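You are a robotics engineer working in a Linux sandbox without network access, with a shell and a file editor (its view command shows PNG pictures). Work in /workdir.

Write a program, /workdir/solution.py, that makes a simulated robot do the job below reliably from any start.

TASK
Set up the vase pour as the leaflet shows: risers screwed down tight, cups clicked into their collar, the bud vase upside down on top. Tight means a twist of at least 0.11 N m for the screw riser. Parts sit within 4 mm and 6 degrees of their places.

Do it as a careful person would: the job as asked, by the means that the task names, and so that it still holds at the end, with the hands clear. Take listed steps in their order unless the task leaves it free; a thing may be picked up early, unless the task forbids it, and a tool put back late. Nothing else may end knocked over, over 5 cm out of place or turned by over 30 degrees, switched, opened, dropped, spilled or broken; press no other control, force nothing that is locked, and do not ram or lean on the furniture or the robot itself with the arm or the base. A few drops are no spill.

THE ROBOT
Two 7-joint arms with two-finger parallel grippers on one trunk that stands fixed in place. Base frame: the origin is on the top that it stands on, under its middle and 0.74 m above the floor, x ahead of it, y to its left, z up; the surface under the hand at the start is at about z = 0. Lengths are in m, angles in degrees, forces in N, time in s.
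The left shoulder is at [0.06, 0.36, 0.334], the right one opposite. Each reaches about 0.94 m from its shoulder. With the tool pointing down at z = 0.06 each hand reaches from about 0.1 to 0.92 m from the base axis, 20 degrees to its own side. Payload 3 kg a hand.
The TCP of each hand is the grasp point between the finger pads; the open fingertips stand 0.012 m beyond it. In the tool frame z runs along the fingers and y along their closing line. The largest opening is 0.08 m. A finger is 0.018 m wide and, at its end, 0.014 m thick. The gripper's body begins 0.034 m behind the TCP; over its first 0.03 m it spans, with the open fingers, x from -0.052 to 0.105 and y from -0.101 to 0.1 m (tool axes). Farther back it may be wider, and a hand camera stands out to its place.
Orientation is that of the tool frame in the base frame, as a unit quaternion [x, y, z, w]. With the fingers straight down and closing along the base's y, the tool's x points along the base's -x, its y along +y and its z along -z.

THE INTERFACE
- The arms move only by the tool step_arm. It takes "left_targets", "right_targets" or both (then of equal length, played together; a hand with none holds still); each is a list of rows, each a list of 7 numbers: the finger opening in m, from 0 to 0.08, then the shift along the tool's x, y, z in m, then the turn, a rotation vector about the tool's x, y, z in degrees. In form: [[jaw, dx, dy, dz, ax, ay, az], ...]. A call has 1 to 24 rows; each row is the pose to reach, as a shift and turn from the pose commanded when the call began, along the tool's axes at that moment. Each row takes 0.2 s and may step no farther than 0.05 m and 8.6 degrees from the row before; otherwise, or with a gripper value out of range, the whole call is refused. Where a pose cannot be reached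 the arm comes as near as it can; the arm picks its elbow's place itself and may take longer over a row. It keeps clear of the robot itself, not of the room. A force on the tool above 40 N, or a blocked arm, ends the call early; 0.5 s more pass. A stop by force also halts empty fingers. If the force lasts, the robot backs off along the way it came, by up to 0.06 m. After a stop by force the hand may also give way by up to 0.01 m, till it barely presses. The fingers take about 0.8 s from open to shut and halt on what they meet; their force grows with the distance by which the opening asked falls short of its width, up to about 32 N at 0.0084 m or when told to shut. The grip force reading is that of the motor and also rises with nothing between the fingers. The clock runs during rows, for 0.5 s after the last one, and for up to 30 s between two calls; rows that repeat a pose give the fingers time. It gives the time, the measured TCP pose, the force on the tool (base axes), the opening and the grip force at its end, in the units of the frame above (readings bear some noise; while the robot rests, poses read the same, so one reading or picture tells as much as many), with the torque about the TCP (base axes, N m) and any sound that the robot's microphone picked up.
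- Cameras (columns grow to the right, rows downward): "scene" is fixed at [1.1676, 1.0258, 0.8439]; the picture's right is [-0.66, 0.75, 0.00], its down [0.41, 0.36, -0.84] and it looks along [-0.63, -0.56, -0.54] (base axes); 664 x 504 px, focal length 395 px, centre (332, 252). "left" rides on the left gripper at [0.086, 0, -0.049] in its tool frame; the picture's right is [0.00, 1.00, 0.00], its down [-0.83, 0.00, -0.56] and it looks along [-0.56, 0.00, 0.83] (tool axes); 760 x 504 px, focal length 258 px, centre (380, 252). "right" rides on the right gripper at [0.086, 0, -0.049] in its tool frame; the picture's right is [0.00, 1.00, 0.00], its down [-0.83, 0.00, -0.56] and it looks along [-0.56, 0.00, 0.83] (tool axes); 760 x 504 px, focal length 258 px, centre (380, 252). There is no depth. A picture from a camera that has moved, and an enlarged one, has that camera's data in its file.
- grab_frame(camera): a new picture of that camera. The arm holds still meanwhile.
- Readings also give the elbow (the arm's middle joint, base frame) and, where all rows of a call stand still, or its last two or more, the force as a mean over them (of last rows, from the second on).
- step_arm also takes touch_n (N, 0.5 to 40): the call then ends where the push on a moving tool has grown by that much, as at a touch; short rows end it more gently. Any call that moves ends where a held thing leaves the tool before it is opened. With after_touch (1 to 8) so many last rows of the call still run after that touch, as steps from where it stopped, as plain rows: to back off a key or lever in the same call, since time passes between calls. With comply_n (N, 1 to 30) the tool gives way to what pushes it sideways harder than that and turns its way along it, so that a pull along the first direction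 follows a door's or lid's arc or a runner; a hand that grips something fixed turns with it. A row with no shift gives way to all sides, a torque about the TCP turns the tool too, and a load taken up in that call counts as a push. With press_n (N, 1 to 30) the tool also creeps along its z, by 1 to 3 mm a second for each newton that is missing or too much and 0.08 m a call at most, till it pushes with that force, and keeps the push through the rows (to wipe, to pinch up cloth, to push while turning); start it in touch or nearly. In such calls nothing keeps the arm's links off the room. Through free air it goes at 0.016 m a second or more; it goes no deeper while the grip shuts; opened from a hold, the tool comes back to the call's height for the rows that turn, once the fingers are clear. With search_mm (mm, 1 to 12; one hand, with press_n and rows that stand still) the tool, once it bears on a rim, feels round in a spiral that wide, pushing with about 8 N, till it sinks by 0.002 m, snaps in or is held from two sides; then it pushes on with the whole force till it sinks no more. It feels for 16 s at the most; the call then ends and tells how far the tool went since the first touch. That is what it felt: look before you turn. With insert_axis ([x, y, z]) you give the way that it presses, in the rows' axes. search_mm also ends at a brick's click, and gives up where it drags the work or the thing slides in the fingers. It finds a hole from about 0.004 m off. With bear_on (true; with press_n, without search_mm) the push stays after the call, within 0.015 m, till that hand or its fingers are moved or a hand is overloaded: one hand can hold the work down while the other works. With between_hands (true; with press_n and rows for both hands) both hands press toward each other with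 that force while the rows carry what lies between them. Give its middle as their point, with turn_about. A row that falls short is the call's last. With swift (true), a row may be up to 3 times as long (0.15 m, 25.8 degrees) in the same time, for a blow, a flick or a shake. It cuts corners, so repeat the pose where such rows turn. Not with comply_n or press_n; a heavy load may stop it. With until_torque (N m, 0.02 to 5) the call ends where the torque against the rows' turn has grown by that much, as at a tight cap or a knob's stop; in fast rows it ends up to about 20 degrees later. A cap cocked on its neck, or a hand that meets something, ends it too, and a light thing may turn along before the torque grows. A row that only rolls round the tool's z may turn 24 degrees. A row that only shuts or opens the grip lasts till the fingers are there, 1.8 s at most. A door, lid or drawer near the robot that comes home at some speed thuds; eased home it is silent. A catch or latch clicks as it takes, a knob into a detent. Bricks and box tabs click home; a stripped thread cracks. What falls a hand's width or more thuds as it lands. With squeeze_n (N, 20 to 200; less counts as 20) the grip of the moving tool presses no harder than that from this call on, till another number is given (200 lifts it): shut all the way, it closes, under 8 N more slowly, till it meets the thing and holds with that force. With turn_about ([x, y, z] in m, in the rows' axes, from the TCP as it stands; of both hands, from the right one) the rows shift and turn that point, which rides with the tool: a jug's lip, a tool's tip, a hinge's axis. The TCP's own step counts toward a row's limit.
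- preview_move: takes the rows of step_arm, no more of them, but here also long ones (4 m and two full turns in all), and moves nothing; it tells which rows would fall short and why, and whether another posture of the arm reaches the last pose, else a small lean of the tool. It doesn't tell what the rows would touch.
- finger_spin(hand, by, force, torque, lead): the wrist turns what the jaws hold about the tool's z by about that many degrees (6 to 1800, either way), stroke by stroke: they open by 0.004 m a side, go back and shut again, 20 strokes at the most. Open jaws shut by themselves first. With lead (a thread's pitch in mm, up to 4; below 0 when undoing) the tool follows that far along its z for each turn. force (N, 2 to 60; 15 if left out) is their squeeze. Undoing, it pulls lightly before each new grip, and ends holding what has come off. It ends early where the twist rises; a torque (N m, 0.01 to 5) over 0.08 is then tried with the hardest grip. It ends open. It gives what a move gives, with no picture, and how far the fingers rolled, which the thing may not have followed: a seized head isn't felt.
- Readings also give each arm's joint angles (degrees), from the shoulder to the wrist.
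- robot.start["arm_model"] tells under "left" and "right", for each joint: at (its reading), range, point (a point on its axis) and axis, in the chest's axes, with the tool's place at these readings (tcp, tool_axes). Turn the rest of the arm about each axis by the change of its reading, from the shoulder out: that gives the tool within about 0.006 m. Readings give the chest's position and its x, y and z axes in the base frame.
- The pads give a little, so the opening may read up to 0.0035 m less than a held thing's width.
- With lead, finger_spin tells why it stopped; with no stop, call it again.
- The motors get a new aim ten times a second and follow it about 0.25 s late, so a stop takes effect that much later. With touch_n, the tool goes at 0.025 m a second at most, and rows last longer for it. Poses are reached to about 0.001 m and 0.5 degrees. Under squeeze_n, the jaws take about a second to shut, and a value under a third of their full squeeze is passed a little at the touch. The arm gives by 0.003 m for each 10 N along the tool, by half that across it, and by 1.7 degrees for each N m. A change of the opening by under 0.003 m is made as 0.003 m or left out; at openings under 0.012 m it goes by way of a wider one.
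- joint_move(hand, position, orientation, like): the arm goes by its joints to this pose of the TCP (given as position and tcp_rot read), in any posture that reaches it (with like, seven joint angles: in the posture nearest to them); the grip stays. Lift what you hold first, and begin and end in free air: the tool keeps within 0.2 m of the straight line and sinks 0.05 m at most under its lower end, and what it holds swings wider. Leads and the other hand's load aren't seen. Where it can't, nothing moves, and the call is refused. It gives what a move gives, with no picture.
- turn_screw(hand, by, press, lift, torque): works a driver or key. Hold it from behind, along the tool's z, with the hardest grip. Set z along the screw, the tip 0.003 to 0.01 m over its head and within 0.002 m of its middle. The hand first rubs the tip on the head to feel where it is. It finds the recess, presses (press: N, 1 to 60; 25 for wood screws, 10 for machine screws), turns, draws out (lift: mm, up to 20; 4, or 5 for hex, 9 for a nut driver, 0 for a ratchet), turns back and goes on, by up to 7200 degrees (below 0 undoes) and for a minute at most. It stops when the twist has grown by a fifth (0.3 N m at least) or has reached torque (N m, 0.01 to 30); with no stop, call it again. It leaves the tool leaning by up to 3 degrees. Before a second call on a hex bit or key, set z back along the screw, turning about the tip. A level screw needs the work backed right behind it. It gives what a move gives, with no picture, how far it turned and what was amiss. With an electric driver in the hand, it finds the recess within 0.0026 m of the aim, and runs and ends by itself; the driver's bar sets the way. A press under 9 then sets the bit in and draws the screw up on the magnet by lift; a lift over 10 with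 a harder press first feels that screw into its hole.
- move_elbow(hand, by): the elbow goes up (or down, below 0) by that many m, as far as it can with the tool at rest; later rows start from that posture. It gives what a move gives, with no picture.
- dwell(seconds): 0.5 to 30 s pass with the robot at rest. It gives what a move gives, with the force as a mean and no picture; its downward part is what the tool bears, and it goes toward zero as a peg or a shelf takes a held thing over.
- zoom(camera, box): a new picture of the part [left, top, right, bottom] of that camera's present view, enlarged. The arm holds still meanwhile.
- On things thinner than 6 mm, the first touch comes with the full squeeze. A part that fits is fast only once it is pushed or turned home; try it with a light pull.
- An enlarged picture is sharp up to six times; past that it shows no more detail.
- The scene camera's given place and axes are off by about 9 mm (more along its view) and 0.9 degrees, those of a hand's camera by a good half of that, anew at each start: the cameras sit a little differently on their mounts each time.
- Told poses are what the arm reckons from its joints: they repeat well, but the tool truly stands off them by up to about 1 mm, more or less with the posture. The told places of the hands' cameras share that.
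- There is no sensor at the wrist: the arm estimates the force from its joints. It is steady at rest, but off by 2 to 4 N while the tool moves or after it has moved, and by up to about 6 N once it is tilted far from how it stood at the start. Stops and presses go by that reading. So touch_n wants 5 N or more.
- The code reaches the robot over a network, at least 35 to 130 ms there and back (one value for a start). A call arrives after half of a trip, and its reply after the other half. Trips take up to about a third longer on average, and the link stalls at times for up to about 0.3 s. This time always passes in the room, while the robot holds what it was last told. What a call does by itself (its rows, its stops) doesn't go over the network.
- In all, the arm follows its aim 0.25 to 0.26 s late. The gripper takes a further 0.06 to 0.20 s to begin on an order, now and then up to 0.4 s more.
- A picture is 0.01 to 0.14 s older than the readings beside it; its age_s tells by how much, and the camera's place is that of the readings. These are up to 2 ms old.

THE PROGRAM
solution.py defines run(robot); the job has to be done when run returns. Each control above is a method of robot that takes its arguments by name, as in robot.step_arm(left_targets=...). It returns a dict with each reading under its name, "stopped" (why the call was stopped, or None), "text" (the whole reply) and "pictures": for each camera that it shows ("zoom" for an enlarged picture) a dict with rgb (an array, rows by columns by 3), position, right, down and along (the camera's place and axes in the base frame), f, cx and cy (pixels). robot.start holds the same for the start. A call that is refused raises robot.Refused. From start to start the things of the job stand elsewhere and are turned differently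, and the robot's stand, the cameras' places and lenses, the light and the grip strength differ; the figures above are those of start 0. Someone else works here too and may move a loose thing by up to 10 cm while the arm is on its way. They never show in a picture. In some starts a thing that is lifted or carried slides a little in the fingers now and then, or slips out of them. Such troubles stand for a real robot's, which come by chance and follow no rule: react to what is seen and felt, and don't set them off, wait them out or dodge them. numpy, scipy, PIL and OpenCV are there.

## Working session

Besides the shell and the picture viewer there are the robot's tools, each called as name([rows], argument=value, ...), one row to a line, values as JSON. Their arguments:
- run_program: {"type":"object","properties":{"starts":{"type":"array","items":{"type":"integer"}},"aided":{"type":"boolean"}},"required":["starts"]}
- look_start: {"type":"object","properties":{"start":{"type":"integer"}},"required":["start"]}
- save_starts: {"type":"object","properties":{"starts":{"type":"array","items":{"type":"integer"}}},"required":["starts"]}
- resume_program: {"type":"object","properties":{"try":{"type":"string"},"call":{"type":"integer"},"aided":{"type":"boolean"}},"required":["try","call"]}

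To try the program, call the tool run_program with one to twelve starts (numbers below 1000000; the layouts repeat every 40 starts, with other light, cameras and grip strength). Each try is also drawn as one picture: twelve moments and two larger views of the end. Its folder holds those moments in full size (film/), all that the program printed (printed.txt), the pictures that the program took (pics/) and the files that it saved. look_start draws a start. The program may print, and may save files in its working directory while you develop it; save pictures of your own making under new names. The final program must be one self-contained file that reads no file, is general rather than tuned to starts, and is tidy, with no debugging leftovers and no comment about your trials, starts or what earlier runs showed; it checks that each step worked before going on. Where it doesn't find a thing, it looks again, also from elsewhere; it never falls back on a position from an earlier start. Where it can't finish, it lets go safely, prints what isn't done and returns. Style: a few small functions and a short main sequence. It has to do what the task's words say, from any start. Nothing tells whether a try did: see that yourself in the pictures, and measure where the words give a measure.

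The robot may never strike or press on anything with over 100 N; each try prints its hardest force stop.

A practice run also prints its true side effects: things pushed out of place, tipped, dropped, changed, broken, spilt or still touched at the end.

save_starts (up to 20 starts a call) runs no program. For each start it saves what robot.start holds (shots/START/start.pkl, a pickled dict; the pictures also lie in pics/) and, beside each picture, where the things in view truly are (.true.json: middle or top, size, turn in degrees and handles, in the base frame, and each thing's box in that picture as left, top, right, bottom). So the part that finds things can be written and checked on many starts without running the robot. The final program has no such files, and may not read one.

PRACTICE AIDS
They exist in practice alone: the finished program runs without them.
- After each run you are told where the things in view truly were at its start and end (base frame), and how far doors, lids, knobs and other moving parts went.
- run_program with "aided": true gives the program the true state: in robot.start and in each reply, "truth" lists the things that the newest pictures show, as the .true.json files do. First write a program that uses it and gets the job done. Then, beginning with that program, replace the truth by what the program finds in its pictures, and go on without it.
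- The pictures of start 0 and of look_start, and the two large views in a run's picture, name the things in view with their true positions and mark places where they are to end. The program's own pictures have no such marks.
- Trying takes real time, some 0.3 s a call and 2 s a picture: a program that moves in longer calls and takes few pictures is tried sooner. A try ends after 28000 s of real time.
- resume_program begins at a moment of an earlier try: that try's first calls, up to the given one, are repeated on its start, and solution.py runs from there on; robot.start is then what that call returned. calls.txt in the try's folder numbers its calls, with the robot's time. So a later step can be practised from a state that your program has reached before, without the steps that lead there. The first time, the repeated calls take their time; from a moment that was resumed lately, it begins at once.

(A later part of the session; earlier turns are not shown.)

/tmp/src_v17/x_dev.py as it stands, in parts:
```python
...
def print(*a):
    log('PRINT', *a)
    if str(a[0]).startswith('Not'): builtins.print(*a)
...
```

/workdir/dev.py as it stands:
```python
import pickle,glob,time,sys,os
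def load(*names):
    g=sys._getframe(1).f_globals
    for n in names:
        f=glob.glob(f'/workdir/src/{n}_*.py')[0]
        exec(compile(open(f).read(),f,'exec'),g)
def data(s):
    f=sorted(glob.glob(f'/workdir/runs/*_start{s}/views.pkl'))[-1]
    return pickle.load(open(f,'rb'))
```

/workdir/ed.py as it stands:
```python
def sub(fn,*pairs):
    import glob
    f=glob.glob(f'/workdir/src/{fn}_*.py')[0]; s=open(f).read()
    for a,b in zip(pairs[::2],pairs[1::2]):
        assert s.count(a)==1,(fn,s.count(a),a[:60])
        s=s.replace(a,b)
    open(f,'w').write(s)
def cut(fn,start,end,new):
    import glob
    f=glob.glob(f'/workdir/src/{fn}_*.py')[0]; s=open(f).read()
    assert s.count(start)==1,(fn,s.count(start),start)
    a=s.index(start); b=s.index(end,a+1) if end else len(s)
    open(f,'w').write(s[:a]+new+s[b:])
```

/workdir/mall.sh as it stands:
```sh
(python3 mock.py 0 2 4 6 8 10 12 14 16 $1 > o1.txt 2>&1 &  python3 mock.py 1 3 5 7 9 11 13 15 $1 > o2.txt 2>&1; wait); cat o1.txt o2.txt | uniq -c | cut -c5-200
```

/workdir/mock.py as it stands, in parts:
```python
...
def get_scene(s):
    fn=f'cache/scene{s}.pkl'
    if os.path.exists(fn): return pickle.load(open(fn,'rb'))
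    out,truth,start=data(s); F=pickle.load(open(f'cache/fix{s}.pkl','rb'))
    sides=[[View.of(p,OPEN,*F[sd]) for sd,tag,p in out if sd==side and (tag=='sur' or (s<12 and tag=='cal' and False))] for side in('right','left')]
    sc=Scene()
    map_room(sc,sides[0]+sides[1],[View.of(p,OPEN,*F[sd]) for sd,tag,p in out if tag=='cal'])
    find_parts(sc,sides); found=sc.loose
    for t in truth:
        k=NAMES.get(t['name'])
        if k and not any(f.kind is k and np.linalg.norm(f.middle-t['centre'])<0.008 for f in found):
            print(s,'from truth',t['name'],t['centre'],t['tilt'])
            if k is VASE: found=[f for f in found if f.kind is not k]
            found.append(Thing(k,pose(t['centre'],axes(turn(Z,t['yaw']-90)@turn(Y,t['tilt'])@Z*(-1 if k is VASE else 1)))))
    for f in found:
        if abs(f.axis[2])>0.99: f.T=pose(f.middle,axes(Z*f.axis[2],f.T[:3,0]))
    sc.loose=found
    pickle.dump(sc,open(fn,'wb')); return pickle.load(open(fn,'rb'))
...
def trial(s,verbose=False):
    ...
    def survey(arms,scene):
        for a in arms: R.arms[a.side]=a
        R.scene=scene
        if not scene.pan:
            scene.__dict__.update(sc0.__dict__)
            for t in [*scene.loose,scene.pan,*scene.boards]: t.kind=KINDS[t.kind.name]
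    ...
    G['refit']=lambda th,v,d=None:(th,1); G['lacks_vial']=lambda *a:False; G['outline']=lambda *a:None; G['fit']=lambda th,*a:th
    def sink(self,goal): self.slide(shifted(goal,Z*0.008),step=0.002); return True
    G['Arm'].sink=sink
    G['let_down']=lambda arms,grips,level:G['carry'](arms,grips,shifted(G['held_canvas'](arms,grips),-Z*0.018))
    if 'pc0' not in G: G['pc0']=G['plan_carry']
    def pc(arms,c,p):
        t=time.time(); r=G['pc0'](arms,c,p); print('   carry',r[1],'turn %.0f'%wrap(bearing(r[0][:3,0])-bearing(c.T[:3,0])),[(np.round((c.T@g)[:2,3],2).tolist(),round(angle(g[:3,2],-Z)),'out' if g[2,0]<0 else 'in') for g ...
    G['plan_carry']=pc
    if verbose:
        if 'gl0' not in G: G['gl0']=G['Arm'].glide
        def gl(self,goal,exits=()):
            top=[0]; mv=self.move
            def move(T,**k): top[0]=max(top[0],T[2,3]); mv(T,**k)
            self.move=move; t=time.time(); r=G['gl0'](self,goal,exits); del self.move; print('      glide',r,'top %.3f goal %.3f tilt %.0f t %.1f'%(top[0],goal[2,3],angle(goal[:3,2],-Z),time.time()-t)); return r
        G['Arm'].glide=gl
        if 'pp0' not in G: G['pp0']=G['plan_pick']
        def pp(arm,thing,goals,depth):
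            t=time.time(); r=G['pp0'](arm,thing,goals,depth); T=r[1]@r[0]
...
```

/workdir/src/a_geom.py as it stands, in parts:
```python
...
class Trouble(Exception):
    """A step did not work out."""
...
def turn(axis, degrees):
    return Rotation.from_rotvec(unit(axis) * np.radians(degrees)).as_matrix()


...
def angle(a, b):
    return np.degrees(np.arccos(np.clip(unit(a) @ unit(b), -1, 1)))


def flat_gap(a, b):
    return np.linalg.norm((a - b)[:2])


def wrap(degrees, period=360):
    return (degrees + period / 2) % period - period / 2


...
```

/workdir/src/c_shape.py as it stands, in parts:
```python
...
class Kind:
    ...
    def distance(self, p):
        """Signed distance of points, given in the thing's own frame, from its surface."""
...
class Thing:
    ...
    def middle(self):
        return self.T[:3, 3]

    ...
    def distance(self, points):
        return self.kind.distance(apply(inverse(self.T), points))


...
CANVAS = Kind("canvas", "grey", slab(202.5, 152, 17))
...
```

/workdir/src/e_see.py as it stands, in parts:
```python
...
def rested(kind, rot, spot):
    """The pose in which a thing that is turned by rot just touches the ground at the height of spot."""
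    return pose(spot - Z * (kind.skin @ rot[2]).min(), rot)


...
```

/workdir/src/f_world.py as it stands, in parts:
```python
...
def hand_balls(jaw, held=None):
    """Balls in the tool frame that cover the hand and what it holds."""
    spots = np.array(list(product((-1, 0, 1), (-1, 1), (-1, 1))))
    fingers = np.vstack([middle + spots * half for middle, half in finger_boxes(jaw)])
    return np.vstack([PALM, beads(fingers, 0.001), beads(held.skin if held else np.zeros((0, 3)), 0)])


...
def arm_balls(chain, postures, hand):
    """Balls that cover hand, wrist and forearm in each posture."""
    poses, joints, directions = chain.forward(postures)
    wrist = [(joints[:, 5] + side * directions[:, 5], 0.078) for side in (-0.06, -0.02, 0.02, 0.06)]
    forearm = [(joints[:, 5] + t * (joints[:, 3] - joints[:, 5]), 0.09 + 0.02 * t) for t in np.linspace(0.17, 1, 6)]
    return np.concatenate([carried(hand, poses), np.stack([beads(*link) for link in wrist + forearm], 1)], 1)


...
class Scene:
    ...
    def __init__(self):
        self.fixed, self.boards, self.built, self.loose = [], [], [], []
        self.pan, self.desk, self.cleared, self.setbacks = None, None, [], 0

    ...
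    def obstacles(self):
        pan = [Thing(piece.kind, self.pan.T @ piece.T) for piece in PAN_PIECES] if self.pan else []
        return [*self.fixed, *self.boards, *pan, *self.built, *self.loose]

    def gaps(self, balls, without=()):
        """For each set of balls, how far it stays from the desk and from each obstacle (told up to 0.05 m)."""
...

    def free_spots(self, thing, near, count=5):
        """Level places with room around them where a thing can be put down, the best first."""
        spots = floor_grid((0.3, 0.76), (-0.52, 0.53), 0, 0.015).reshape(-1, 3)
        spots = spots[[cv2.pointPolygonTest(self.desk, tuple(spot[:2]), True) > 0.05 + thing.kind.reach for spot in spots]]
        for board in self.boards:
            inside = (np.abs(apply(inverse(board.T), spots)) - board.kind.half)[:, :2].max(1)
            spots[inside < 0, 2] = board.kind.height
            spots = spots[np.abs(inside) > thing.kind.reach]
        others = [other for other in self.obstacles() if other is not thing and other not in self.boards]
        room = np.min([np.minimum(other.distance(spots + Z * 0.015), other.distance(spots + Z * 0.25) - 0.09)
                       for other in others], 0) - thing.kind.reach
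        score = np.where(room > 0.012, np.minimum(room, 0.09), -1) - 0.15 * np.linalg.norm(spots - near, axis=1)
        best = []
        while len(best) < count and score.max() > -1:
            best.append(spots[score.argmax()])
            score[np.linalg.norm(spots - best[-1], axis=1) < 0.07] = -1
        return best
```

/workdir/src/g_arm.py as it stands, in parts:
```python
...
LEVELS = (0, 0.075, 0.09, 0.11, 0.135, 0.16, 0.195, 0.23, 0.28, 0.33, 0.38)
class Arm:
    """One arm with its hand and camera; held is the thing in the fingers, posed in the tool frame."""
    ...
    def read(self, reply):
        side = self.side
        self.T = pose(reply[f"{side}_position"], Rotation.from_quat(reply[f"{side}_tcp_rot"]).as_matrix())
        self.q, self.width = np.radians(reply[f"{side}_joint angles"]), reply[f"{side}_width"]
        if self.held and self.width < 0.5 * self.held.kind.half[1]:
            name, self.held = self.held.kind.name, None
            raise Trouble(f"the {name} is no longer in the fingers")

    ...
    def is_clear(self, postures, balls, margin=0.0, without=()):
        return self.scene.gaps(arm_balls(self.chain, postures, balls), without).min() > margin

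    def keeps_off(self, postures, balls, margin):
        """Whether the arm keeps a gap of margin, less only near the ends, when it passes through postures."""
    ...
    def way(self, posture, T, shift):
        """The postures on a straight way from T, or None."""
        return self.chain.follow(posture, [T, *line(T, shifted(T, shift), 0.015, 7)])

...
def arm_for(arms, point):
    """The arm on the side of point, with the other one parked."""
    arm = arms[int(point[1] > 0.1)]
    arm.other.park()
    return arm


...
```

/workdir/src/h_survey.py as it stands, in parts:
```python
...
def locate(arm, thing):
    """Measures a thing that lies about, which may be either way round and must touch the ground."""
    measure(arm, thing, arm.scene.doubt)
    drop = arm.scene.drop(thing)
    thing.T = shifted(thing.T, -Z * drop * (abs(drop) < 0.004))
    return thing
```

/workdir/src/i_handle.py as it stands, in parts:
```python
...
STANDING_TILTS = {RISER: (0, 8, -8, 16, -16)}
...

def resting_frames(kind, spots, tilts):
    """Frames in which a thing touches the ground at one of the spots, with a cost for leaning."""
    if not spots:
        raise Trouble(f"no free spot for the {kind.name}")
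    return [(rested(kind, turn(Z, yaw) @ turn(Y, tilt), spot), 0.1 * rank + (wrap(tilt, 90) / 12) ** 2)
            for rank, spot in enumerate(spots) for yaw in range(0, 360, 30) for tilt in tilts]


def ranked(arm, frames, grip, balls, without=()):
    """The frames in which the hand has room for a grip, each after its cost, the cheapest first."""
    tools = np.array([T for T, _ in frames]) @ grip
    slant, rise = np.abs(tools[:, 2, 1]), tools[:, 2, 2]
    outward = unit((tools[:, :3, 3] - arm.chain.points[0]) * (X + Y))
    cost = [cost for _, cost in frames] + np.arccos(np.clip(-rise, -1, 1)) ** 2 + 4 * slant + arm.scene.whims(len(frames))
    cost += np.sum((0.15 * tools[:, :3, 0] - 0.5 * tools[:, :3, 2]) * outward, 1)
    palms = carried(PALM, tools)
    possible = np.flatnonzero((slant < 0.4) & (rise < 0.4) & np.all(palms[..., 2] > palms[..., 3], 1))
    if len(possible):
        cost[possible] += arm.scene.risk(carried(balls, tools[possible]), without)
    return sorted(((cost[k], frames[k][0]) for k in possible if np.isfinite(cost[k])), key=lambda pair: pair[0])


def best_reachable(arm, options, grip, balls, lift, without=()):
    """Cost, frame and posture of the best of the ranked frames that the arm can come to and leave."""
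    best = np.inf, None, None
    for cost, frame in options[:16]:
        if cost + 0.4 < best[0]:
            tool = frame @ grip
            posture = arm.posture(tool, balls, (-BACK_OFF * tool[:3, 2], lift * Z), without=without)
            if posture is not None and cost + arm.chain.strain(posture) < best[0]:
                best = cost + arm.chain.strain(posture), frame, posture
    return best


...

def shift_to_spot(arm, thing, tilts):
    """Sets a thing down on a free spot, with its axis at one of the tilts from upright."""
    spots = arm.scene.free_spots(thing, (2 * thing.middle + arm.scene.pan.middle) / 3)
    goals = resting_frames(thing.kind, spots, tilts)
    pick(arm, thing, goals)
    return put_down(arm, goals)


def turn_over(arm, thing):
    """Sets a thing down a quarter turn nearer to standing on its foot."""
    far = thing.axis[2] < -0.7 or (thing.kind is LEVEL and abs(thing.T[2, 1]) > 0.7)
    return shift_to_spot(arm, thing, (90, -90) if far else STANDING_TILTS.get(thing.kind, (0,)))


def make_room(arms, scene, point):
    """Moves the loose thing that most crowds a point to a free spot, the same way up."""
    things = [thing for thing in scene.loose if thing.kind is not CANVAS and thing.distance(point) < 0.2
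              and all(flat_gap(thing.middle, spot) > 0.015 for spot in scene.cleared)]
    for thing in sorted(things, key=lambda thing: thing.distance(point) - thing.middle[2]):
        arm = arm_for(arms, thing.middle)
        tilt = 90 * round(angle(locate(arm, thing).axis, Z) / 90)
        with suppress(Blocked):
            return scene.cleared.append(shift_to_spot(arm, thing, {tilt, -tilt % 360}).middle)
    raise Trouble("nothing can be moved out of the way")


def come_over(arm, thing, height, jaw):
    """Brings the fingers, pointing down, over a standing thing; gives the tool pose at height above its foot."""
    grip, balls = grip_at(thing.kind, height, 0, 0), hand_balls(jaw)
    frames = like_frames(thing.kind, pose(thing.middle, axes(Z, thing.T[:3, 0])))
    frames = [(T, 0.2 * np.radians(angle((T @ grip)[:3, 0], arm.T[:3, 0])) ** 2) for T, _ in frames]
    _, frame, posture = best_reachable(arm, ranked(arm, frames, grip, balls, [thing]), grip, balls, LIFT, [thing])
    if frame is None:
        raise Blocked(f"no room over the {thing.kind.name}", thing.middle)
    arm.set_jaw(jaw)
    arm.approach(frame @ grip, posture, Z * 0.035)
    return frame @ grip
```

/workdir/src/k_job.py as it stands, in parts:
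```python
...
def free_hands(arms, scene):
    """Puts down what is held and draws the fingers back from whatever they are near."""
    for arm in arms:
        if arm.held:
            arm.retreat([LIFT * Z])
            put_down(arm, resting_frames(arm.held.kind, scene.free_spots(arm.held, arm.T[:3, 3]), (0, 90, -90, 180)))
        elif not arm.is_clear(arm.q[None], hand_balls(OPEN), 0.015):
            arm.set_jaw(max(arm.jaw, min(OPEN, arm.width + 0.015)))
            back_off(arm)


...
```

View /workdir/runs/018_start7/pics/000_scene.png

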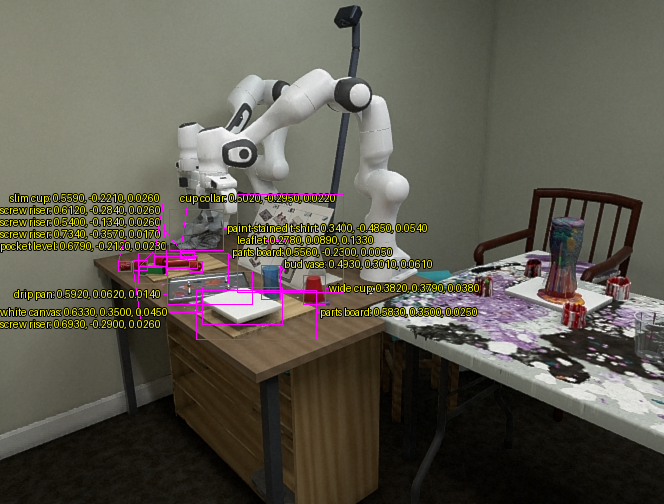

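```bash
cd /workdir && ls shots; python3 - <<'EOF'
import json,glob
for s in sorted(int(d.split('/')[1]) for d in glob.glob('shots/*')):
    f=glob.glob(f'shots/{s}/**/*scene*.true.json',recursive=True)
    T=json.load(open(f[0])); T=T['things'] if isinstance(T,dict) else T
    print(s,[(t['name'][-6:],[round(x,2) for x in t['centre'][:2]],t['yaw'],t['tilt']) for t in T if t['name'] in('white canvas','bud vase','wide cup','drip pan')],[(t['centre'][:2],t['yaw']) for t in T if t['name']=='parts board' and t['centre'][1]>0])
EOF
```

```text
0
1
10
11
12
13
14
15
16
17
18
19
2
3
4
5
6
7
8
9
0 [('ip pan', [0.53, 0.01], -153.0, 0), ('canvas', [0.58, 0.3], 88.0, 0), ('de cup', [0.4, 0.33], -55.0, 0), ('d vase', [0.38, 0.51], -168.0, 88)] [([0.533, 0.305], 88.0)]
1 [('ip pan', [0.46, 0.03], -167.0, 0), ('canvas', [0.5, 0.34], 88.0, 0), ('de cup', [0.36, 0.27], -174.0, 0), ('d vase', [0.33, 0.38], 11.0, 0)] [([0.447, 0.346], 88.0)]
2 [('ip pan', [0.57, 0.06], 4.0, 0), ('canvas', [0.63, 0.35], 89.0, 0), ('de cup', [0.48, 0.41], -171.0, 0), ('d vase', [0.37, 0.3], -143.0, 0)] [([0.584, 0.351], 89.0)]
3 [('ip pan', [0.56, 0.06], 90.0, 0), ('canvas', [0.62, 0.35], 89.0, 0), ('de cup', [0.46, 0.29], 174.0, 0), ('d vase', [0.33, 0.34], -166.0, 88)] [([0.575, 0.355], 89.0)]
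4 [('ip pan', [0.55, 0.07], 94.0, 0), ('canvas', [0.64, 0.39], 93.0, 0), ('de cup', [0.38, 0.45], 143.0, 0), ('d vase', [0.46, 0.31], -67.0, 0)] [([0.589, 0.383], 93.0)]
5 [('ip pan', [0.55, -0.01], -15.0, 0), ('canvas', [0.58, 0.31], 91.0, 0), ('de cup', [0.33, 0.37], -90.0, 0), ('d vase', [0.44, 0.35], 91.0, 0)] [([0.535, 0.309], 91.0)]
6 [('ip pan', [0.57, -0.05], -6.0, 0), ('canvas', [0.65, 0.26], 100.0, 0), ('de cup', [0.48, 0.17], 154.0, 0), ('d vase', [0.36, 0.3], 100.0, 88)] [([0.596, 0.254], 100.0)]
7 [('ip pan', [0.59, 0.06], -24.0, 0), ('canvas', [0.63, 0.35], 91.0, 0), ('de cup', [0.38, 0.38], -105.0, 0), ('d vase', [0.49, 0.3], 6.0, 0)] [([0.583, 0.35], 91.0)]
8 [('ip pan', [0.57, 0.06], 4.0, 0), ('canvas', [0.65, 0.33], 80.0, 0), ('de cup', [0.49, 0.26], -96.0, 0), ('d vase', [0.37, 0.36], 1.0, 0)] [([0.598, 0.334], 80.0)]
9 [('ip pan', [0.6, 0.05], -5.0, 0), ('canvas', [0.64, 0.35], 92.0, 0), ('de cup', [0.46, 0.49], -1.0, 9), ('d vase', [0.48, 0.24], -143.0, 0)] [([0.585, 0.351], 92.0)]
10 [('ip pan', [0.5, 0.02], -14.0, 0), ('canvas', [0.58, 0.31], 90.0, 0), ('de cup', [0.43, 0.23], -101.0, 0), ('d vase', [0.39, 0.35], -120.0, 0)] [([0.532, 0.31], 90.0)]
11 [('ip pan', [0.5, -0.05], 89.0, 0), ('canvas', [0.55, 0.26], 89.0, 0), ('de cup', [0.41, 0.18], 76.0, 0), ('d vase', [0.41, 0.35], 3.0, 0)] [([0.502, 0.258], 89.0)]
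12 [('ip pan', [0.56, 0.02], 87.0, 0), ('canvas', [0.59, 0.31], 93.0, 0), ('de cup', [0.44, 0.27], -171.0, 0), ('d vase', [0.33, 0.3], 157.0, 0)] [([0.541, 0.311], 93.0)]
13 [('ip pan', [0.55, 0.04], -168.0, 0), ('canvas', [0.58, 0.3], 90.0, 0), ('de cup', [0.43, 0.26], -75.0, 0)] [([0.53, 0.3], 90.0)]
14 [('ip pan', [0.59, -0.04], 0.0, 0), ('canvas', [0.64, 0.25], 91.0, 0), ('de cup', [0.45, 0.2], -146.0, 0), ('d vase', [0.48, 0.36], -46.0, 0)] [([0.588, 0.251], 91.0)]
15 [('ip pan', [0.56, -0.04], 91.0, 0), ('canvas', [0.65, 0.24], 89.0, 0), ('de cup', [0.43, 0.15], 85.0, 10), ('d vase', [0.49, 0.38], 118.0, 11)] [([0.597, 0.242], 89.0)]
16 [('ip pan', [0.58, -0.06], -9.0, 0), ('canvas', [0.65, 0.23], 94.0, 0), ('de cup', [0.48, 0.2], 166.0, 0), ('d vase', [0.46, 0.4], 179.0, 89)] [([0.601, 0.225], 94.0)]
17 [('ip pan', [0.51, 0.02], 94.0, 0), ('canvas', [0.59, 0.3], 89.0, 0), ('de cup', [0.44, 0.25], 89.0, 0), ('d vase', [0.32, 0.28], 119.0, 0)] [([0.536, 0.305], 89.0)]
18 [('ip pan', [0.56, 0.06], -80.0, 0), ('canvas', [0.64, 0.34], 87.0, 0), ('de cup', [0.49, 0.3], 87.0, 0), ('d vase', [0.45, 0.39], 113.0, 0)] [([0.591, 0.348], 87.0)]
19 [('ip pan', [0.5, -0.02], 93.0, 0), ('canvas', [0.53, 0.25], 90.0, 0), ('de cup', [0.34, 0.19], -161.0, 0), ('d vase', [0.26, 0.33], 59.0, 0)] [([0.48, 0.25], 90.0)]
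```

```bash
cd /workdir && python3 - <<'EOF'
from ed import *
sub('f','''    def free_spots(self, thing, near, count=5):
        """Level places with room around them where a thing can be put down, the best first."""''','''    def free_spots(self, thing, radius, near, count=6):
        """Level places with room around them where a thing of that radius can be put down, the best first."""''',
'True) > 0.05 + thing.kind.reach for spot','True) > 0.05 + radius for spot','np.abs(inside) > thing.kind.reach]','np.abs(inside) > radius + 0.005]','for other in others], 0) - thing.kind.reach','for other in others], 0) - radius')
cut('i','def resting_frames','def ranked','''def resting_frames(scene, thing, near, tilts):
    """Frames in which a thing rests on a free spot with its axis at one of the tilts, with a cost for leaning."""
    radius = max(np.linalg.norm(thing.kind.skin @ turn(Y, tilt)[:2].T, axis=1).max() for tilt in tilts)
    spots = scene.free_spots(thing, radius, near)
    if not spots:
        raise Trouble(f"no free spot for the {thing.kind.name}")
    return [(rested(thing.kind, turn(Z, yaw) @ turn(Y, tilt), spot), 0.1 * rank + (wrap(tilt, 90) / 12) ** 2)
            for rank, spot in enumerate(spots) for yaw in range(0, 360, 30) for tilt in tilts]


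''')
sub('i','''    spots = arm.scene.free_spots(thing, (2 * thing.middle + arm.scene.pan.middle) / 3)
    goals = resting_frames(thing.kind, spots, tilts)
''','''    goals = resting_frames(arm.scene, thing, (2 * thing.middle + arm.scene.pan.middle) / 3, tilts)
''')
sub('k','resting_frames(arm.held.kind, scene.free_spots(arm.held, arm.T[:3, 3]), (0, 90, -90, 180))','resting_frames(scene, arm.held, arm.T[:3, 3], (0, 90, -90, 180))')
s=open('mock.py').read()
s=s.replace("    if verbose:\n","""    if 'pd0' not in G: G['pd0']=G['put_down']
    def pd(arm,goals):
        th=G['pd0'](arm,goals)
        if verbose: print('      put',th.kind.name,th.middle.round(3),'tilt %.0f'%angle(th.axis,Z))
        return th
    G['put_down']=pd
    if verbose:
""")
open('mock.py','w').write(s)
EOF
(python3 mock.py 7 4 -v > o1.txt & python3 mock.py 16 15 -v > o2.txt; wait); cat o1.txt o2.txt | grep -v "glide True" | cut -c1-150
```

```text
   pick right riser [ 0.735 -0.357  0.018] tilt 94 tool tilt 26 cam z -0.44 pitch 67 t 0.3
      glide False top 0.000 goal 0.071 tilt 67 t 0.1
   pick right riser [ 0.541 -0.133  0.028] tilt 86 tool tilt 48 cam z 0.74 pitch 38 t 0.3
   pick right riser [ 0.694 -0.29   0.028] tilt 88 tool tilt 20 cam z -0.35 pitch 67 t 0.4
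      put riser [ 0.45  -0.145  0.034] tilt 0
   pick right riser [ 0.45  -0.145  0.032] tilt 0 tool tilt 0 cam z -0.00 pitch 0 t 0.3
   pick right riser [ 0.612 -0.284  0.027] tilt 89 tool tilt 14 cam z -0.24 pitch 75 t 0.3
      put riser [ 0.45  -0.145  0.034] tilt 0
   pick right riser [ 0.45  -0.145  0.032] tilt 0 tool tilt 0 cam z -0.00 pitch 0 t 0.4
Setback: no room to carry the canvas
   pick left vase [0.494 0.3   0.061] tilt 180 tool tilt 68 cam z 0.92 pitch 112 t 0.8
      glide False top 0.000 goal 0.066 tilt 67 t 0.2
      put vase [0.45  0.515 0.052] tilt 180
   carry 0.09 turn 65 [([0.57, 0.26], 15, 'out'), ([0.7, 0.44], 15, 'out')] t 7
   pick right level [ 0.68  -0.213  0.022] tilt 0 tool tilt 0 cam z -0.00 pitch 0 t 0.1
      glide False top 0.000 goal 0.104 tilt 0 t 0.1
   pick left wide cup [0.383 0.379 0.037] tilt 0 tool tilt 10 cam z 0.17 pitch 10 t 1.1
   pick right collar [ 0.501 -0.295  0.021] tilt 0 tool tilt 0 cam z -0.00 pitch 0 t 0.2
   pick right slim cup [ 0.56  -0.221  0.026] tilt 89 tool tilt 14 cam z -0.24 pitch 75 t 2.4
   pick left vase [0.45  0.515 0.052] tilt 180 tool tilt 83 cam z 0.99 pitch 97 t 1.0
      glide False top 0.000 goal 0.322 tilt 97 t 0.2
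7 sim 1211 s, calls 325, pics 104, cpu 42 built 10
Setback: no room to handle the riser
   pick right riser [ 0.597 -0.09   0.02 ] tilt 85 tool tilt 5 cam z 0.00 pitch 90 t 0.2
      put riser [ 0.465 -0.235  0.027] tilt 90
   pick right riser [ 0.465 -0.235  0.027] tilt 90 tool tilt 30 cam z -0.50 pitch 60 t 0.3
   pick right riser [ 0.694 -0.283  0.028] tilt 95 tool tilt 35 cam z -0.57 pitch 60 t 0.3
   pick right riser [ 0.634 -0.302  0.028] tilt 87 tool tilt 34 cam z 0.56 pitch 53 t 3.8
      put riser [ 0.705 -0.28   0.034] tilt 0
   pick right riser [ 0.705 -0.28   0.032] tilt 0 tool tilt 0 cam z -0.00 pitch 0 t 0.4
   pick right riser [ 0.559 -0.234  0.027] tilt 89 tool tilt 36 cam z -0.59 pitch 53 t 1.1
      glide False top 0.000 goal 0.077 tilt 52 t 0.0
Setback: no room to carry the canvas
   pick left vase [0.454 0.306 0.061] tilt 180 tool tilt 68 cam z 0.92 pitch 112 t 1.0
      put vase [0.48  0.35  0.061] tilt 180
Setback: no room to carry the canvas
Setback: nothing can be moved out of the way
Setback: no room to carry the canvas
Setback: nothing can be moved out of the way
Setback: no room to carry the canvas
Setback: nothing can be moved out of the way
Setback: no room to carry the canvas
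Setback: nothing can be moved out of the way
Not done: canvas, level, wide cup, collar, slim cup, vase
4 sim 1018 s, calls 210, pics 69, cpu 139 built 4
Setback: no room to handle the riser
   pick right riser [ 0.761 -0.373  0.018] tilt 92 tool tilt 2 cam z 0.03 pitch 90 t 0.3
      put riser [ 0.705 -0.475  0.018] tilt 90
   pick right riser [ 0.705 -0.475  0.018] tilt 90 tool tilt 45 cam z 0.71 pitch 45 t 0.3
Setback: no room to handle the riser
   pick right riser [ 0.527 -0.225  0.027] tilt 88 tool tilt 40 cam z 0.64 pitch 127 t 1.0
      glide False top 0.000 goal 0.040 tilt 37 t 0.5
      put riser [ 0.645 -0.475  0.018] tilt 90
   pick right riser [ 0.645 -0.475  0.018] tilt 90 tool tilt 23 cam z -0.38 pitch 67 t 1.8
      put riser [ 0.585 -0.25   0.034] tilt 0
   pick right riser [ 0.585 -0.25   0.032] tilt 0 tool tilt 0 cam z 0.00 pitch 0 t 0.3
Setback: no room to handle the riser
   pick right riser [ 0.557 -0.318  0.028] tilt 88 tool tilt 17 cam z -0.29 pitch 105 t 0.3
      put riser [ 0.645 -0.475  0.018] tilt 90
   pick right riser [ 0.645 -0.475  0.018] tilt 90 tool tilt 45 cam z 0.71 pitch 45 t 0.2
Setback: no room to handle the riser
   pick right riser [ 0.657 -0.336  0.027] tilt 90 tool tilt 22 cam z -0.38 pitch 112 t 0.4
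      put riser [ 0.69  -0.4    0.027] tilt 90
   pick right riser [ 0.69  -0.4    0.027] tilt 90 tool tilt 22 cam z -0.38 pitch 67 t 1.8
      put riser [ 0.69  -0.4    0.034] tilt 0
   pick right riser [ 0.69  -0.4    0.032] tilt 0 tool tilt 0 cam z -0.00 pitch 0 t 0.4
   carry 0.09 turn 77 [([0.59, 0.13], 15, 'out'), ([0.71, 0.33], 15, 'out')] t 7
   pick right level [ 0.673 -0.276  0.022] tilt 0 tool tilt 0 cam z 0.00 pitch 0 t 0.1
   pick left wide cup [0.482 0.194 0.046] tilt 0 tool tilt 0 cam z -0.00 pitch 0 t 0.3
   pick right collar [ 0.508 -0.448  0.019] tilt 15 tool tilt 6 cam z 0.07 pitch 10 t 0.2
      glide False top 0.000 goal 0.187 tilt 10 t 0.4
   pick right slim cup [ 0.501 -0.29   0.066] tilt 0 tool tilt 0 cam z -0.00 pitch 0 t 0.6
   pick left vase [0.461 0.404 0.028] tilt 93 tool tilt 18 cam z 0.31 pitch 75 t 3.3
16 sim 1290 s, calls 377, pics 131, cpu 37 built 10
   pick right riser [ 0.705 -0.423  0.027] tilt 87 tool tilt 27 cam z -0.45 pitch 60 t 0.5
      glide False top 0.000 goal 0.071 tilt 60 t 0.1
Setback: no room to handle the riser
   pick right riser [ 0.609 -0.226  0.027] tilt 91 tool tilt 7 cam z -0.12 pitch 97 t 0.7
      put riser [ 0.69  -0.37   0.027] tilt 90
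   pick right riser [ 0.69  -0.37   0.027] tilt 90 tool tilt 38 cam z -0.61 pitch 53 t 0.8
Setback: no room to handle the riser
   pick right riser [ 0.524 -0.438  0.027] tilt 90 tool tilt 38 cam z 0.61 pitch 127 t 0.4
      put riser [ 0.69  -0.37   0.027] tilt 90
   pick right riser [ 0.69  -0.37   0.027] tilt 90 tool tilt 22 cam z -0.38 pitch 67 t 1.3
      put riser [ 0.69  -0.355  0.034] tilt 0
   pick right riser [ 0.69  -0.355  0.032] tilt 0 tool tilt 0 cam z -0.00 pitch 0 t 0.4
Setback: no room to handle the riser
   pick right riser [ 0.521 -0.242  0.027] tilt 91 tool tilt 22 cam z -0.37 pitch 112 t 0.3
      glide False top 0.000 goal 0.049 tilt 23 t 0.2
      put riser [ 0.69  -0.37   0.027] tilt 90
   pick right riser [ 0.69  -0.37   0.027] tilt 90 tool tilt 37 cam z -0.61 pitch 53 t 0.7
   carry 0.09 turn 2 [([0.58, 0.15], 15, 'out'), ([0.72, 0.33], 15, 'out')] t 7
   pick right level [ 0.726 -0.237  0.022] tilt 0 tool tilt 0 cam z 0.00 pitch 0 t 0.1
   pick left wide cup [0.433 0.151 0.043] tilt 11 tool tilt 11 cam z -0.19 pitch 0 t 0.3
   pick right collar [ 0.542 -0.364  0.021] tilt 0 tool tilt 0 cam z -0.00 pitch 0 t 0.2
   pick right slim cup [ 0.513 -0.295  0.066] tilt 0 tool tilt 0 cam z -0.00 pitch 0 t 0.6
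   pick left vase [0.486 0.385 0.056] tilt 169 tool tilt 79 cam z 0.98 pitch 90 t 1.0
15 sim 1247 s, calls 352, pics 115, cpu 29 built 10
```

```bash
cd /workdir && python3 - <<'EOF'
from ed import *
sub('i','''    """Frames in which a thing rests on a free spot with its axis at one of the tilts, with a cost for leaning."""''',
'''    """Frames in which a thing rests on a free spot at one of the tilts; leaning and pointing away from the robot cost."""''',
'''    return [(rested(thing.kind, turn(Z, yaw) @ turn(Y, tilt), spot), 0.1 * rank + (wrap(tilt, 90) / 12) ** 2)
            for rank, spot in enumerate(spots) for yaw in range(0, 360, 30) for tilt in tilts]
''','''    turns = [(turn(Z, yaw) @ turn(Y, tilt), (wrap(tilt, 90) / 12) ** 2) for yaw in range(0, 360, 30) for tilt in tilts]
    return [(rested(thing.kind, rot, spot), cost + 0.15 * rank + 0.5 * rot[0, 2])
            for rank, spot in enumerate(spots) for rot, cost in turns]
''','''def shift_to_spot(arm, thing, tilts):
    """Sets a thing down on a free spot, with its axis at one of the tilts from upright."""
    goals = resting_frames(arm.scene, thing, (2 * thing.middle + arm.scene.pan.middle) / 3, tilts)
''','''def shift_to_spot(arm, thing, near, tilts):
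    """Sets a thing down on a free spot, with its axis at one of the tilts from upright."""
    goals = resting_frames(arm.scene, thing, near, tilts)
''','''    return shift_to_spot(arm, thing, (90, -90) if far else STANDING_TILTS.get(thing.kind, (0,)))
''','''    tilts = (90, -90) if far else STANDING_TILTS.get(thing.kind, (0,))
    return shift_to_spot(arm, thing, (2 * thing.middle + arm.scene.pan.middle) / 3, tilts)
''')
cut('i','def make_room','def come_over','''def make_room(arms, scene, point):
    """Moves the loose thing that most crowds a point to a free spot, the same way up; what was just moved comes last."""
    things = [thing for thing in scene.loose if thing.kind is not CANVAS and thing.distance(point) < 0.25]
    for thing in sorted(things, key=lambda thing: thing.distance(point) - thing.middle[2] + (flat_gap(thing.middle, scene.cleared) < 0.015)):
        arm = arm_for(arms, thing.middle)
        tilt = 90 * round(angle(locate(arm, thing).axis, Z) / 90)
        with suppress(Blocked):
            scene.cleared = shift_to_spot(arm, thing, 2 * thing.middle - point, {tilt, -tilt % 360}).middle
            return
    raise Trouble("nothing can be moved out of the way")


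''')
sub('f','self.pan, self.desk, self.cleared, self.setbacks = None, None, [], 0','self.pan, self.desk, self.cleared, self.setbacks = None, None, np.zeros(3), 0',
'''        room = np.min([np.minimum(other.distance(spots + Z * 0.015), other.distance(spots + Z * 0.25) - 0.09)
                       for other in others], 0) - radius
''','''        room = np.min([np.minimum(other.distance(spots + Z * 0.015) - 0.05 * (other.kind is CANVAS),
                                  other.distance(spots + Z * 0.25) - 0.09) for other in others], 0) - radius
''')
EOF
sed -i 's/sc.loose=found/sc.loose=found/; s/scene.__dict__.update(sc0.__dict__)/scene.__dict__.update(sc0.__dict__); scene.cleared=np.zeros(3)/' mock.py
time bash mall.sh -v > o.txt; grep -v "pick\|glide" o.txt | head -90; grep -c "glide True" o.txt;  grep -c "glide False" o.txt
```

```text
  1       put riser [ 0.36  -0.175  0.026] tilt 0
  1    carry 0.09 turn 118 [([0.51, 0.21], 15, 'out'), ([0.65, 0.4], 15, 'out')] t 9
  1 0 sim 1156 s, calls 289, pics 88, cpu 32 built 10
  1 Setback: no room for the hand at the riser's place
  1       put riser [ 0.645 -0.37   0.018] tilt 90
  1       put riser [ 0.705 -0.28   0.034] tilt 0
  1    carry 0.09 turn 95 [([0.56, 0.26], 15, 'out'), ([0.7, 0.44], 15, 'out')] t 7
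  1 2 sim 1180 s, calls 310, pics 95, cpu 27 built 10
  1 Setback: no room to handle the riser
  1       put riser [ 0.465 -0.235  0.027] tilt 90
  1 Setback: no room to carry the canvas
  1       put vase [0.39  0.305 0.052] tilt 180
  1    carry 0.09 turn 1 [([0.57, 0.29], 15, 'out'), ([0.7, 0.48], 15, 'out')] t 9
  1 4 sim 1209 s, calls 325, pics 99, cpu 46 built 10
  1 Setback: no room to handle the riser
  1       put riser [ 0.69  -0.37   0.027] tilt 90
  1    carry 0.115 turn 74 [([0.6, 0.16], 15, 'out'), ([0.7, 0.37], 15, 'out')] t 12
  1 Setback: no room to handle the level
  1       put slim cup [ 0.525 -0.31   0.027] tilt 89
  1 6 sim 1187 s, calls 309, pics 101, cpu 36 built 10
  1       put riser [ 0.57  -0.175  0.034] tilt 0
  1       put riser [ 0.54  -0.16   0.034] tilt 0
  1    carry 0.115 turn 104 [([0.56, 0.24], 15, 'out'), ([0.73, 0.4], 5, 'out')] t 10
  1 8 sim 1171 s, calls 302, pics 95, cpu 27 built 10
  1       put riser [ 0.66  -0.145  0.025] tilt 0
  1    carry 0.115 turn 75 [([0.51, 0.22], 15, 'out'), ([0.65, 0.41], 15, 'out')] t 12
  1 10 sim 1150 s, calls 292, pics 88, cpu 27 built 10
  1       put riser [ 0.645 -0.34   0.035] tilt 0
  1       put riser [ 0.645 -0.34   0.035] tilt 0
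  1    carry 0.09 turn -6 [([0.53, 0.22], 5, 'out'), ([0.66, 0.41], 25, 'in')] t 4
  1 12 sim 1170 s, calls 302, pics 95, cpu 20 built 10
  1       put riser [ 0.465 -0.325  0.035] tilt 0
  1    carry 0.09 turn 90 [([0.57, 0.16], 15, 'out'), ([0.7, 0.35], 15, 'out')] t 6
  1 14 sim 1144 s, calls 289, pics 88, cpu 22 built 10
  1 Setback: no room to handle the riser
  1       put riser [ 0.705 -0.475  0.018] tilt 90
  1 Setback: no room to handle the riser
  1       put riser [ 0.645 -0.475  0.018] tilt 90
  1       put riser [ 0.645 -0.475  0.026] tilt 0
  1 Setback: no room to handle the riser
  1       put riser [ 0.57  -0.37   0.027] tilt 90
  1 Setback: no room to handle the riser
  1       put slim cup [ 0.465 -0.265  0.067] tilt 0
  1 Setback: no room to handle the riser
  1       put riser [ 0.69  -0.4    0.027] tilt 90
  1       put riser [ 0.57  -0.355  0.035] tilt 0
  1    carry 0.09 turn 77 [([0.59, 0.13], 15, 'out'), ([0.71, 0.33], 15, 'out')] t 6
  1 16 sim 1319 s, calls 392, pics 140, cpu 36 built 10
  1    carry 0.09 turn -75 [([0.43, 0.25], 5, 'out'), ([0.57, 0.44], 15, 'in')] t 4
  1 1 sim 1117 s, calls 267, pics 81, cpu 20 built 10
  1 Setback: no room to handle the riser
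  1       put riser [ 0.615 -0.385  0.018] tilt 90
  1       put riser [ 0.645 -0.295  0.035] tilt 0
  1    carry 0.09 turn 1 [([0.56, 0.26], 5, 'out'), ([0.7, 0.45], 25, 'in')] t 4
  1 3 sim 1184 s, calls 310, pics 97, cpu 29 built 10
  1    carry 0.09 turn 74 [([0.52, 0.21], 15, 'out'), ([0.65, 0.41], 15, 'out')] t 6
  1 5 sim 1145 s, calls 285, pics 81, cpu 27 built 10
  1       put riser [ 0.45  -0.145  0.034] tilt 0
  1       put riser [ 0.45  -0.145  0.034] tilt 0
  1 Setback: no room to carry the canvas
  1       put vase [0.42  0.515 0.052] tilt 180
  1    carry 0.09 turn 65 [([0.57, 0.26], 15, 'out'), ([0.7, 0.44], 15, 'out')] t 9
  1 7 sim 1217 s, calls 328, pics 104, cpu 45 built 10
  1 Setback: no room to handle the riser
  1       put riser [ 0.375 -0.22   0.018] tilt 90
  1 Setback: no free way for the right arm
  1 Setback: no free way for the right arm
  1 Setback: no free way for the right arm
  1 Setback: no free way for the right arm
  1 Setback: no free way for the right arm
  1 Setback: no free way for the right arm
  1 Setback: no free way for the right arm
  1 Setback: no free way for the right arm
  1 Setback: no free way for the right arm
  1 Setback: no free way for the right arm
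  1 Setback: no free way for the right arm
  1       put riser [ 0.585 -0.175  0.034] tilt 0
  1       put riser [ 0.675 -0.295  0.035] tilt 0
  1    carry 0.145 turn 83 [([0.57, 0.26], 5, 'out'), ([0.7, 0.45], 25, 'in')] t 12
  1 9 sim 1321 s, calls 388, pics 148, cpu 63 built 10
  1       put riser [ 0.54  -0.49   0.026] tilt 0
  1       put riser [ 0.63  -0.4    0.035] tilt 0
  1 Setback: no room to handle the riser
  1       put riser [ 0.63  -0.4    0.027] tilt 90
  1    carry 0.09 turn -0 [([0.48, 0.16], 5, 'out'), ([0.62, 0.35], 25, 'in')] t 4
  1 11 sim 1198 s, calls 317, pics 104, cpu 25 built 10
  1    carry 0.115 turn 102 [([0.51, 0.21], 5, 'out'), ([0.65, 0.39], 15, 'out')] t 11
  1 13 sim 1137 s, calls 280, pics 81, cpu 28 built 10
  1 Setback: no room to handle the riser
  1       put riser [ 0.69  -0.37   0.027] tilt 90
147
52
real	4m34.286s
user	8m54.268s
sys	0m1.035s
```

```bash
cd /workdir && python3 - <<'EOF'
from ed import *
sub('i','for cost, frame in options[:16]:','for cost, frame in options[:24]:')
EOF
cat > t22.py <<'EOF'
from mock import *
tr=Arm.travel
def travel(self,goal,posture):
    try: return tr(self,goal,posture)
    except Trouble:
        traceback.print_stack(limit=5)
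        print('from',self.T[:3,3].round(3),self.T[:3,2].round(2),np.degrees(self.q).round(),'to',goal[:3,3].round(3),goal[:3,2].round(2),np.degrees(posture).round(),'held',self.held and self.held.kind.name)
        balls=hand_balls(self.width,self.held)
        print(self.scene.gaps(arm_balls(self.chain,np.array([self.q,posture]),balls)).round(3)); print([(t.kind.name,t.middle.round(2).tolist()) for t in self.scene.obstacles()])
        for level in LEVELS[:1]+LEVELS[3::2]:
            rise, sink = (Z * max(level - T[2, 3], 0) for T in (self.T, goal))
            up, down = self.way(self.q, self.T, rise), self.way(posture, goal, sink)
            print(level,up is not None and self.keeps_off(up,balls,0),down is not None and self.is_clear(down,balls),up is None,down is None)
        sys.exit()
Arm.travel=travel
trial(int(sys.argv[1]),True)
EOF
python3 t22.py 9 2>&1 | cut -c1-900; tail -12 o.txt | grep -v "pick\|glide"
```

```text
Setback: no room to handle the riser
   pick right riser [ 0.622 -0.104  0.021] tilt 108 tool tilt 26 cam z 0.44 pitch 82 t 0.7
      glide True top 0.053 goal 0.050 tilt 8 t 0.0
      put riser [ 0.585 -0.16   0.027] tilt 90
   pick right riser [ 0.585 -0.16   0.027] tilt 90 tool tilt 52 cam z 0.79 pitch 38 t 0.6
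      glide True top 0.077 goal 0.077 tilt 37 t 0.1
   pick right riser [ 0.639 -0.244  0.027] tilt 91 tool tilt 31 cam z -0.51 pitch 60 t 0.4
      glide True top 0.075 goal 0.060 tilt 52 t 0.1
      put riser [ 0.585 -0.16   0.034] tilt 0
   pick right riser [ 0.585 -0.16   0.032] tilt 0 tool tilt 0 cam z -0.00 pitch 0 t 0.4
      glide True top 0.110 goal 0.073 tilt 0 t 0.1
   pick right riser [ 0.678 -0.296  0.031] tilt 0 tool tilt 0 cam z -0.00 pitch 0 t 0.4
      glide True top 0.090 goal 0.073 tilt 0 t 0.1
   pick right riser [ 0.62  -0.314  0.028] tilt 88 tool tilt 20 cam z -0.35 pitch 67 t 1.5
      glide True top 0.060 goal 0.057 tilt 52 t 0.0
      put riser [ 0.675 -0.295  0.035] tilt 0
   pick right riser [ 0.675 -0.295  0.032] tilt 0 tool tilt 0 cam z -0.00 pitch 0 t 0.4
      glide True top 0.110 goal 0.073 tilt 0 t 0.2
   carry 0.145 turn 83 [([0.57, 0.26], 5, 'out'), ([0.7, 0.45], 25, 'in')] t 11
   pick right level [ 0.698 -0.162  0.022] tilt 0 tool tilt 0 cam z 0.00 pitch 0 t 0.1
      glide True top 0.110 goal 0.104 tilt 0 t 0.1
   pick left wide cup [0.464 0.489 0.043] tilt 10 tool tilt 10 cam z 0.17 pitch 0 t 0.3
      glide False top 0.000 goal 0.146 tilt 0 t 0.3
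   pick right collar [ 0.509 -0.349  0.02 ] tilt 16 tool tilt 7 cam z 0.10 pitch 10 t 0.2
      glide False top 0.000 goal 0.187 tilt 10 t 0.3
   pick right slim cup [ 0.515 -0.226  0.027] tilt 88 tool tilt 20 cam z 0.35 pitch 67 t 2.0
      glide False top 0.000 goal 0.247 tilt 68 t 0.1
   pick left vase [0.478 0.24  0.061] tilt 180 tool tilt 83 cam z 0.99 pitch 97 t 1.0
      glide False top 0.000 goal 0.322 tilt 97 t 0.1
9 sim 1194 s, calls 319, pics 104, cpu 32 built 10
  1    carry 0.09 turn 2 [([0.58, 0.15], 15, 'out'), ([0.72, 0.33], 15, 'out')] t 6
  1 15 sim 1241 s, calls 349, pics 115, cpu 28 built 10
```

```bash
cd /workdir && sed -i 's/options\[:24\]/options[:16]/' src/i_handle.py && python3 t22.py 9 2>&1 | cut -c1-1200; sed -i 's/options\[:16\]/options[:24]/' src/i_handle.py
```

```text
Setback: no room to handle the riser
   pick right riser [ 0.622 -0.104  0.021] tilt 108 tool tilt 3 cam z 0.06 pitch 105 t 0.7
      glide True top 0.054 goal 0.049 tilt 15 t 0.0
      put riser [ 0.585 -0.16   0.027] tilt 90
   pick right riser [ 0.585 -0.16   0.027] tilt 90 tool tilt 53 cam z 0.79 pitch 38 t 0.5
      glide True top 0.075 goal 0.072 tilt 37 t 0.1
   pick right riser [ 0.639 -0.244  0.027] tilt 91 tool tilt 31 cam z -0.51 pitch 60 t 0.4
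      glide True top 0.075 goal 0.060 tilt 52 t 0.1
      put riser [ 0.585 -0.16   0.034] tilt 0
   pick right riser [ 0.585 -0.16   0.032] tilt 0 tool tilt 0 cam z -0.00 pitch 0 t 0.4
      glide True top 0.110 goal 0.073 tilt 0 t 0.1
   pick right riser [ 0.678 -0.296  0.031] tilt 0 tool tilt 0 cam z -0.00 pitch 0 t 0.4
      glide True top 0.090 goal 0.073 tilt 0 t 0.1
   pick right riser [ 0.62  -0.314  0.028] tilt 88 tool tilt 20 cam z -0.35 pitch 67 t 1.5
      glide True top 0.060 goal 0.057 tilt 52 t 0.1
      put riser [ 0.675 -0.295  0.035] tilt 0
   pick right riser [ 0.675 -0.295  0.032] tilt 0 tool tilt 0 cam z -0.00 pitch 0 t 0.4
      glide True top 0.110 goal 0.073 tilt 0 t 0.2
   carry 0.145 turn 83 [([0.57, 0.26], 5, 'out'), ([0.7, 0.45], 25, 'in')] t 12
   pick right level [ 0.698 -0.162  0.022] tilt 0 tool tilt 0 cam z 0.00 pitch 0 t 0.1
      glide True top 0.110 goal 0.104 tilt 0 t 0.1
   pick left wide cup [0.464 0.489 0.043] tilt 10 tool tilt 10 cam z 0.17 pitch 0 t 0.3
      glide False top 0.000 goal 0.146 tilt 0 t 0.3
   pick right collar [ 0.509 -0.349  0.02 ] tilt 16 tool tilt 7 cam z 0.10 pitch 10 t 0.2
      glide False top 0.000 goal 0.187 tilt 10 t 0.3
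   pick right slim cup [ 0.515 -0.226  0.027] tilt 88 tool tilt 20 cam z 0.35 pitch 67 t 2.0
      glide False top 0.000 goal 0.247 tilt 68 t 0.1
   pick left vase [0.478 0.24  0.061] tilt 180 tool tilt 83 cam z 0.99 pitch 97 t 1.0
      glide False top 0.000 goal 0.322 tilt 97 t 0.1
9 sim 1195 s, calls 320, pics 104, cpu 33 built 10
```

```bash
cd /workdir && cat >> t22.py <<'EOF'
EOF
sed -i 's/^trial(int(sys.argv\[1\]),True)/class Stop(Exception): pass\ndef stop(*a): raise Stop\nG["screw_down"]=stop\nfor seed in range(40):\n    np.random.seed(seed)\n    try: trial(int(sys.argv[1]),False)\n    except Stop: pass/' t22.py && python3 t22.py 9 2>&1 | uniq | cut -c1-1200
```

```text
  File "/workdir/src/i_handle.py", line 197, in shift_to_spot
    pick(arm, thing, goals)
  File "/workdir/src/i_handle.py", line 139, in pick
    reach_for(arm, thing, frame @ grip, posture)
  File "/workdir/src/i_handle.py", line 123, in reach_for
    arm.approach(tool, posture, -BACK_OFF * tool[:3, 2])
  File "/workdir/src/g_arm.py", line 143, in approach
    self.travel(shifted(T, shift), self.way(posture, T, shift)[-1])
  File "/workdir/t22.py", line 6, in travel
    traceback.print_stack(limit=5)
Setback: no room to handle the riser
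from [ 0.361 -0.08   0.13 ] [-0.38 -0.37 -0.85] [ 43.  14.   0. 131.  -1.  67.  -1.] to [ 0.364 -0.214  0.08 ] [ 0.11 -0.07 -0.99] [ 98.   6. -69. 169.  -8.   5.  66.] held None
[[0.05  0.042 0.05  0.05  0.05  0.05  0.05  0.05  0.05  0.05  0.05  0.05
  0.05  0.05  0.05  0.05  0.05  0.05  0.05  0.05  0.05  0.05  0.05  0.05
  0.05  0.05  0.05  0.05 ]
 [0.05  0.033 0.05  0.05  0.05  0.05  0.05  0.05  0.05  0.05  0.05  0.05
  0.05  0.05  0.05  0.05  0.05  0.05  0.05  0.05  0.05  0.05  0.05  0.05
  0.05  0.05  0.05  0.037]]
[('leaflet', [0.25, 0.11, 0.13]), ('obstacle', [0.5, -0.62, 0.5]), ('obstacle', [0.63, 0.35, 0.03]), ('obstacle', [0.05, -0.36, 0.07]), ('obstacle', [0.05, 0.36, 0.07]), ('obstacle', [0.42, -0.48, 0.09]), ('board', [0.56, -0.23, 0.0]), ('board', [0.59, 0.35, 0.0]), ('obstacle', [0.6, 0.05, 0.0]), ('obstacle', [0.47, 0.06, 0.01]), ('obstacle', [0.72, 0.04, 0.01]), ('obstacle', [0.59, -0.05, 0.01]), ('obstacle', [0.6, 0.15, 0.01]), ('obstacle', [0.53, 0.02, 0.01]), ('obstacle', [0.54, 0.09, 0.01]), ('obstacle', [0.66, 0.01, 0.01]), ('obstacle', [0.66, 0.08, 0.01]), ('canvas', [0.63, 0.35, 0.05]), ('wide cup', [0.46, 0.49, 0.04]), ('vase', [0.48, 0.24, 0.06]), ('slim cup', [0.52, -0.23, 0.03]), ('riser', [0.62, -0.31, 0.03]), ('riser', [0.64, -0.24, 0.03]), ('riser', [0.68, -0.3, 0.03]), ('collar', [0.51, -0.35, 0.02]), ('level', [0.7, -0.16, 0.02]), ('riser', [0.37, -0.22, 0.02])]
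0 True True False False
0.11 True False False True
0.16 True False False True
0.23 True False False True
0.33 True False False True
```

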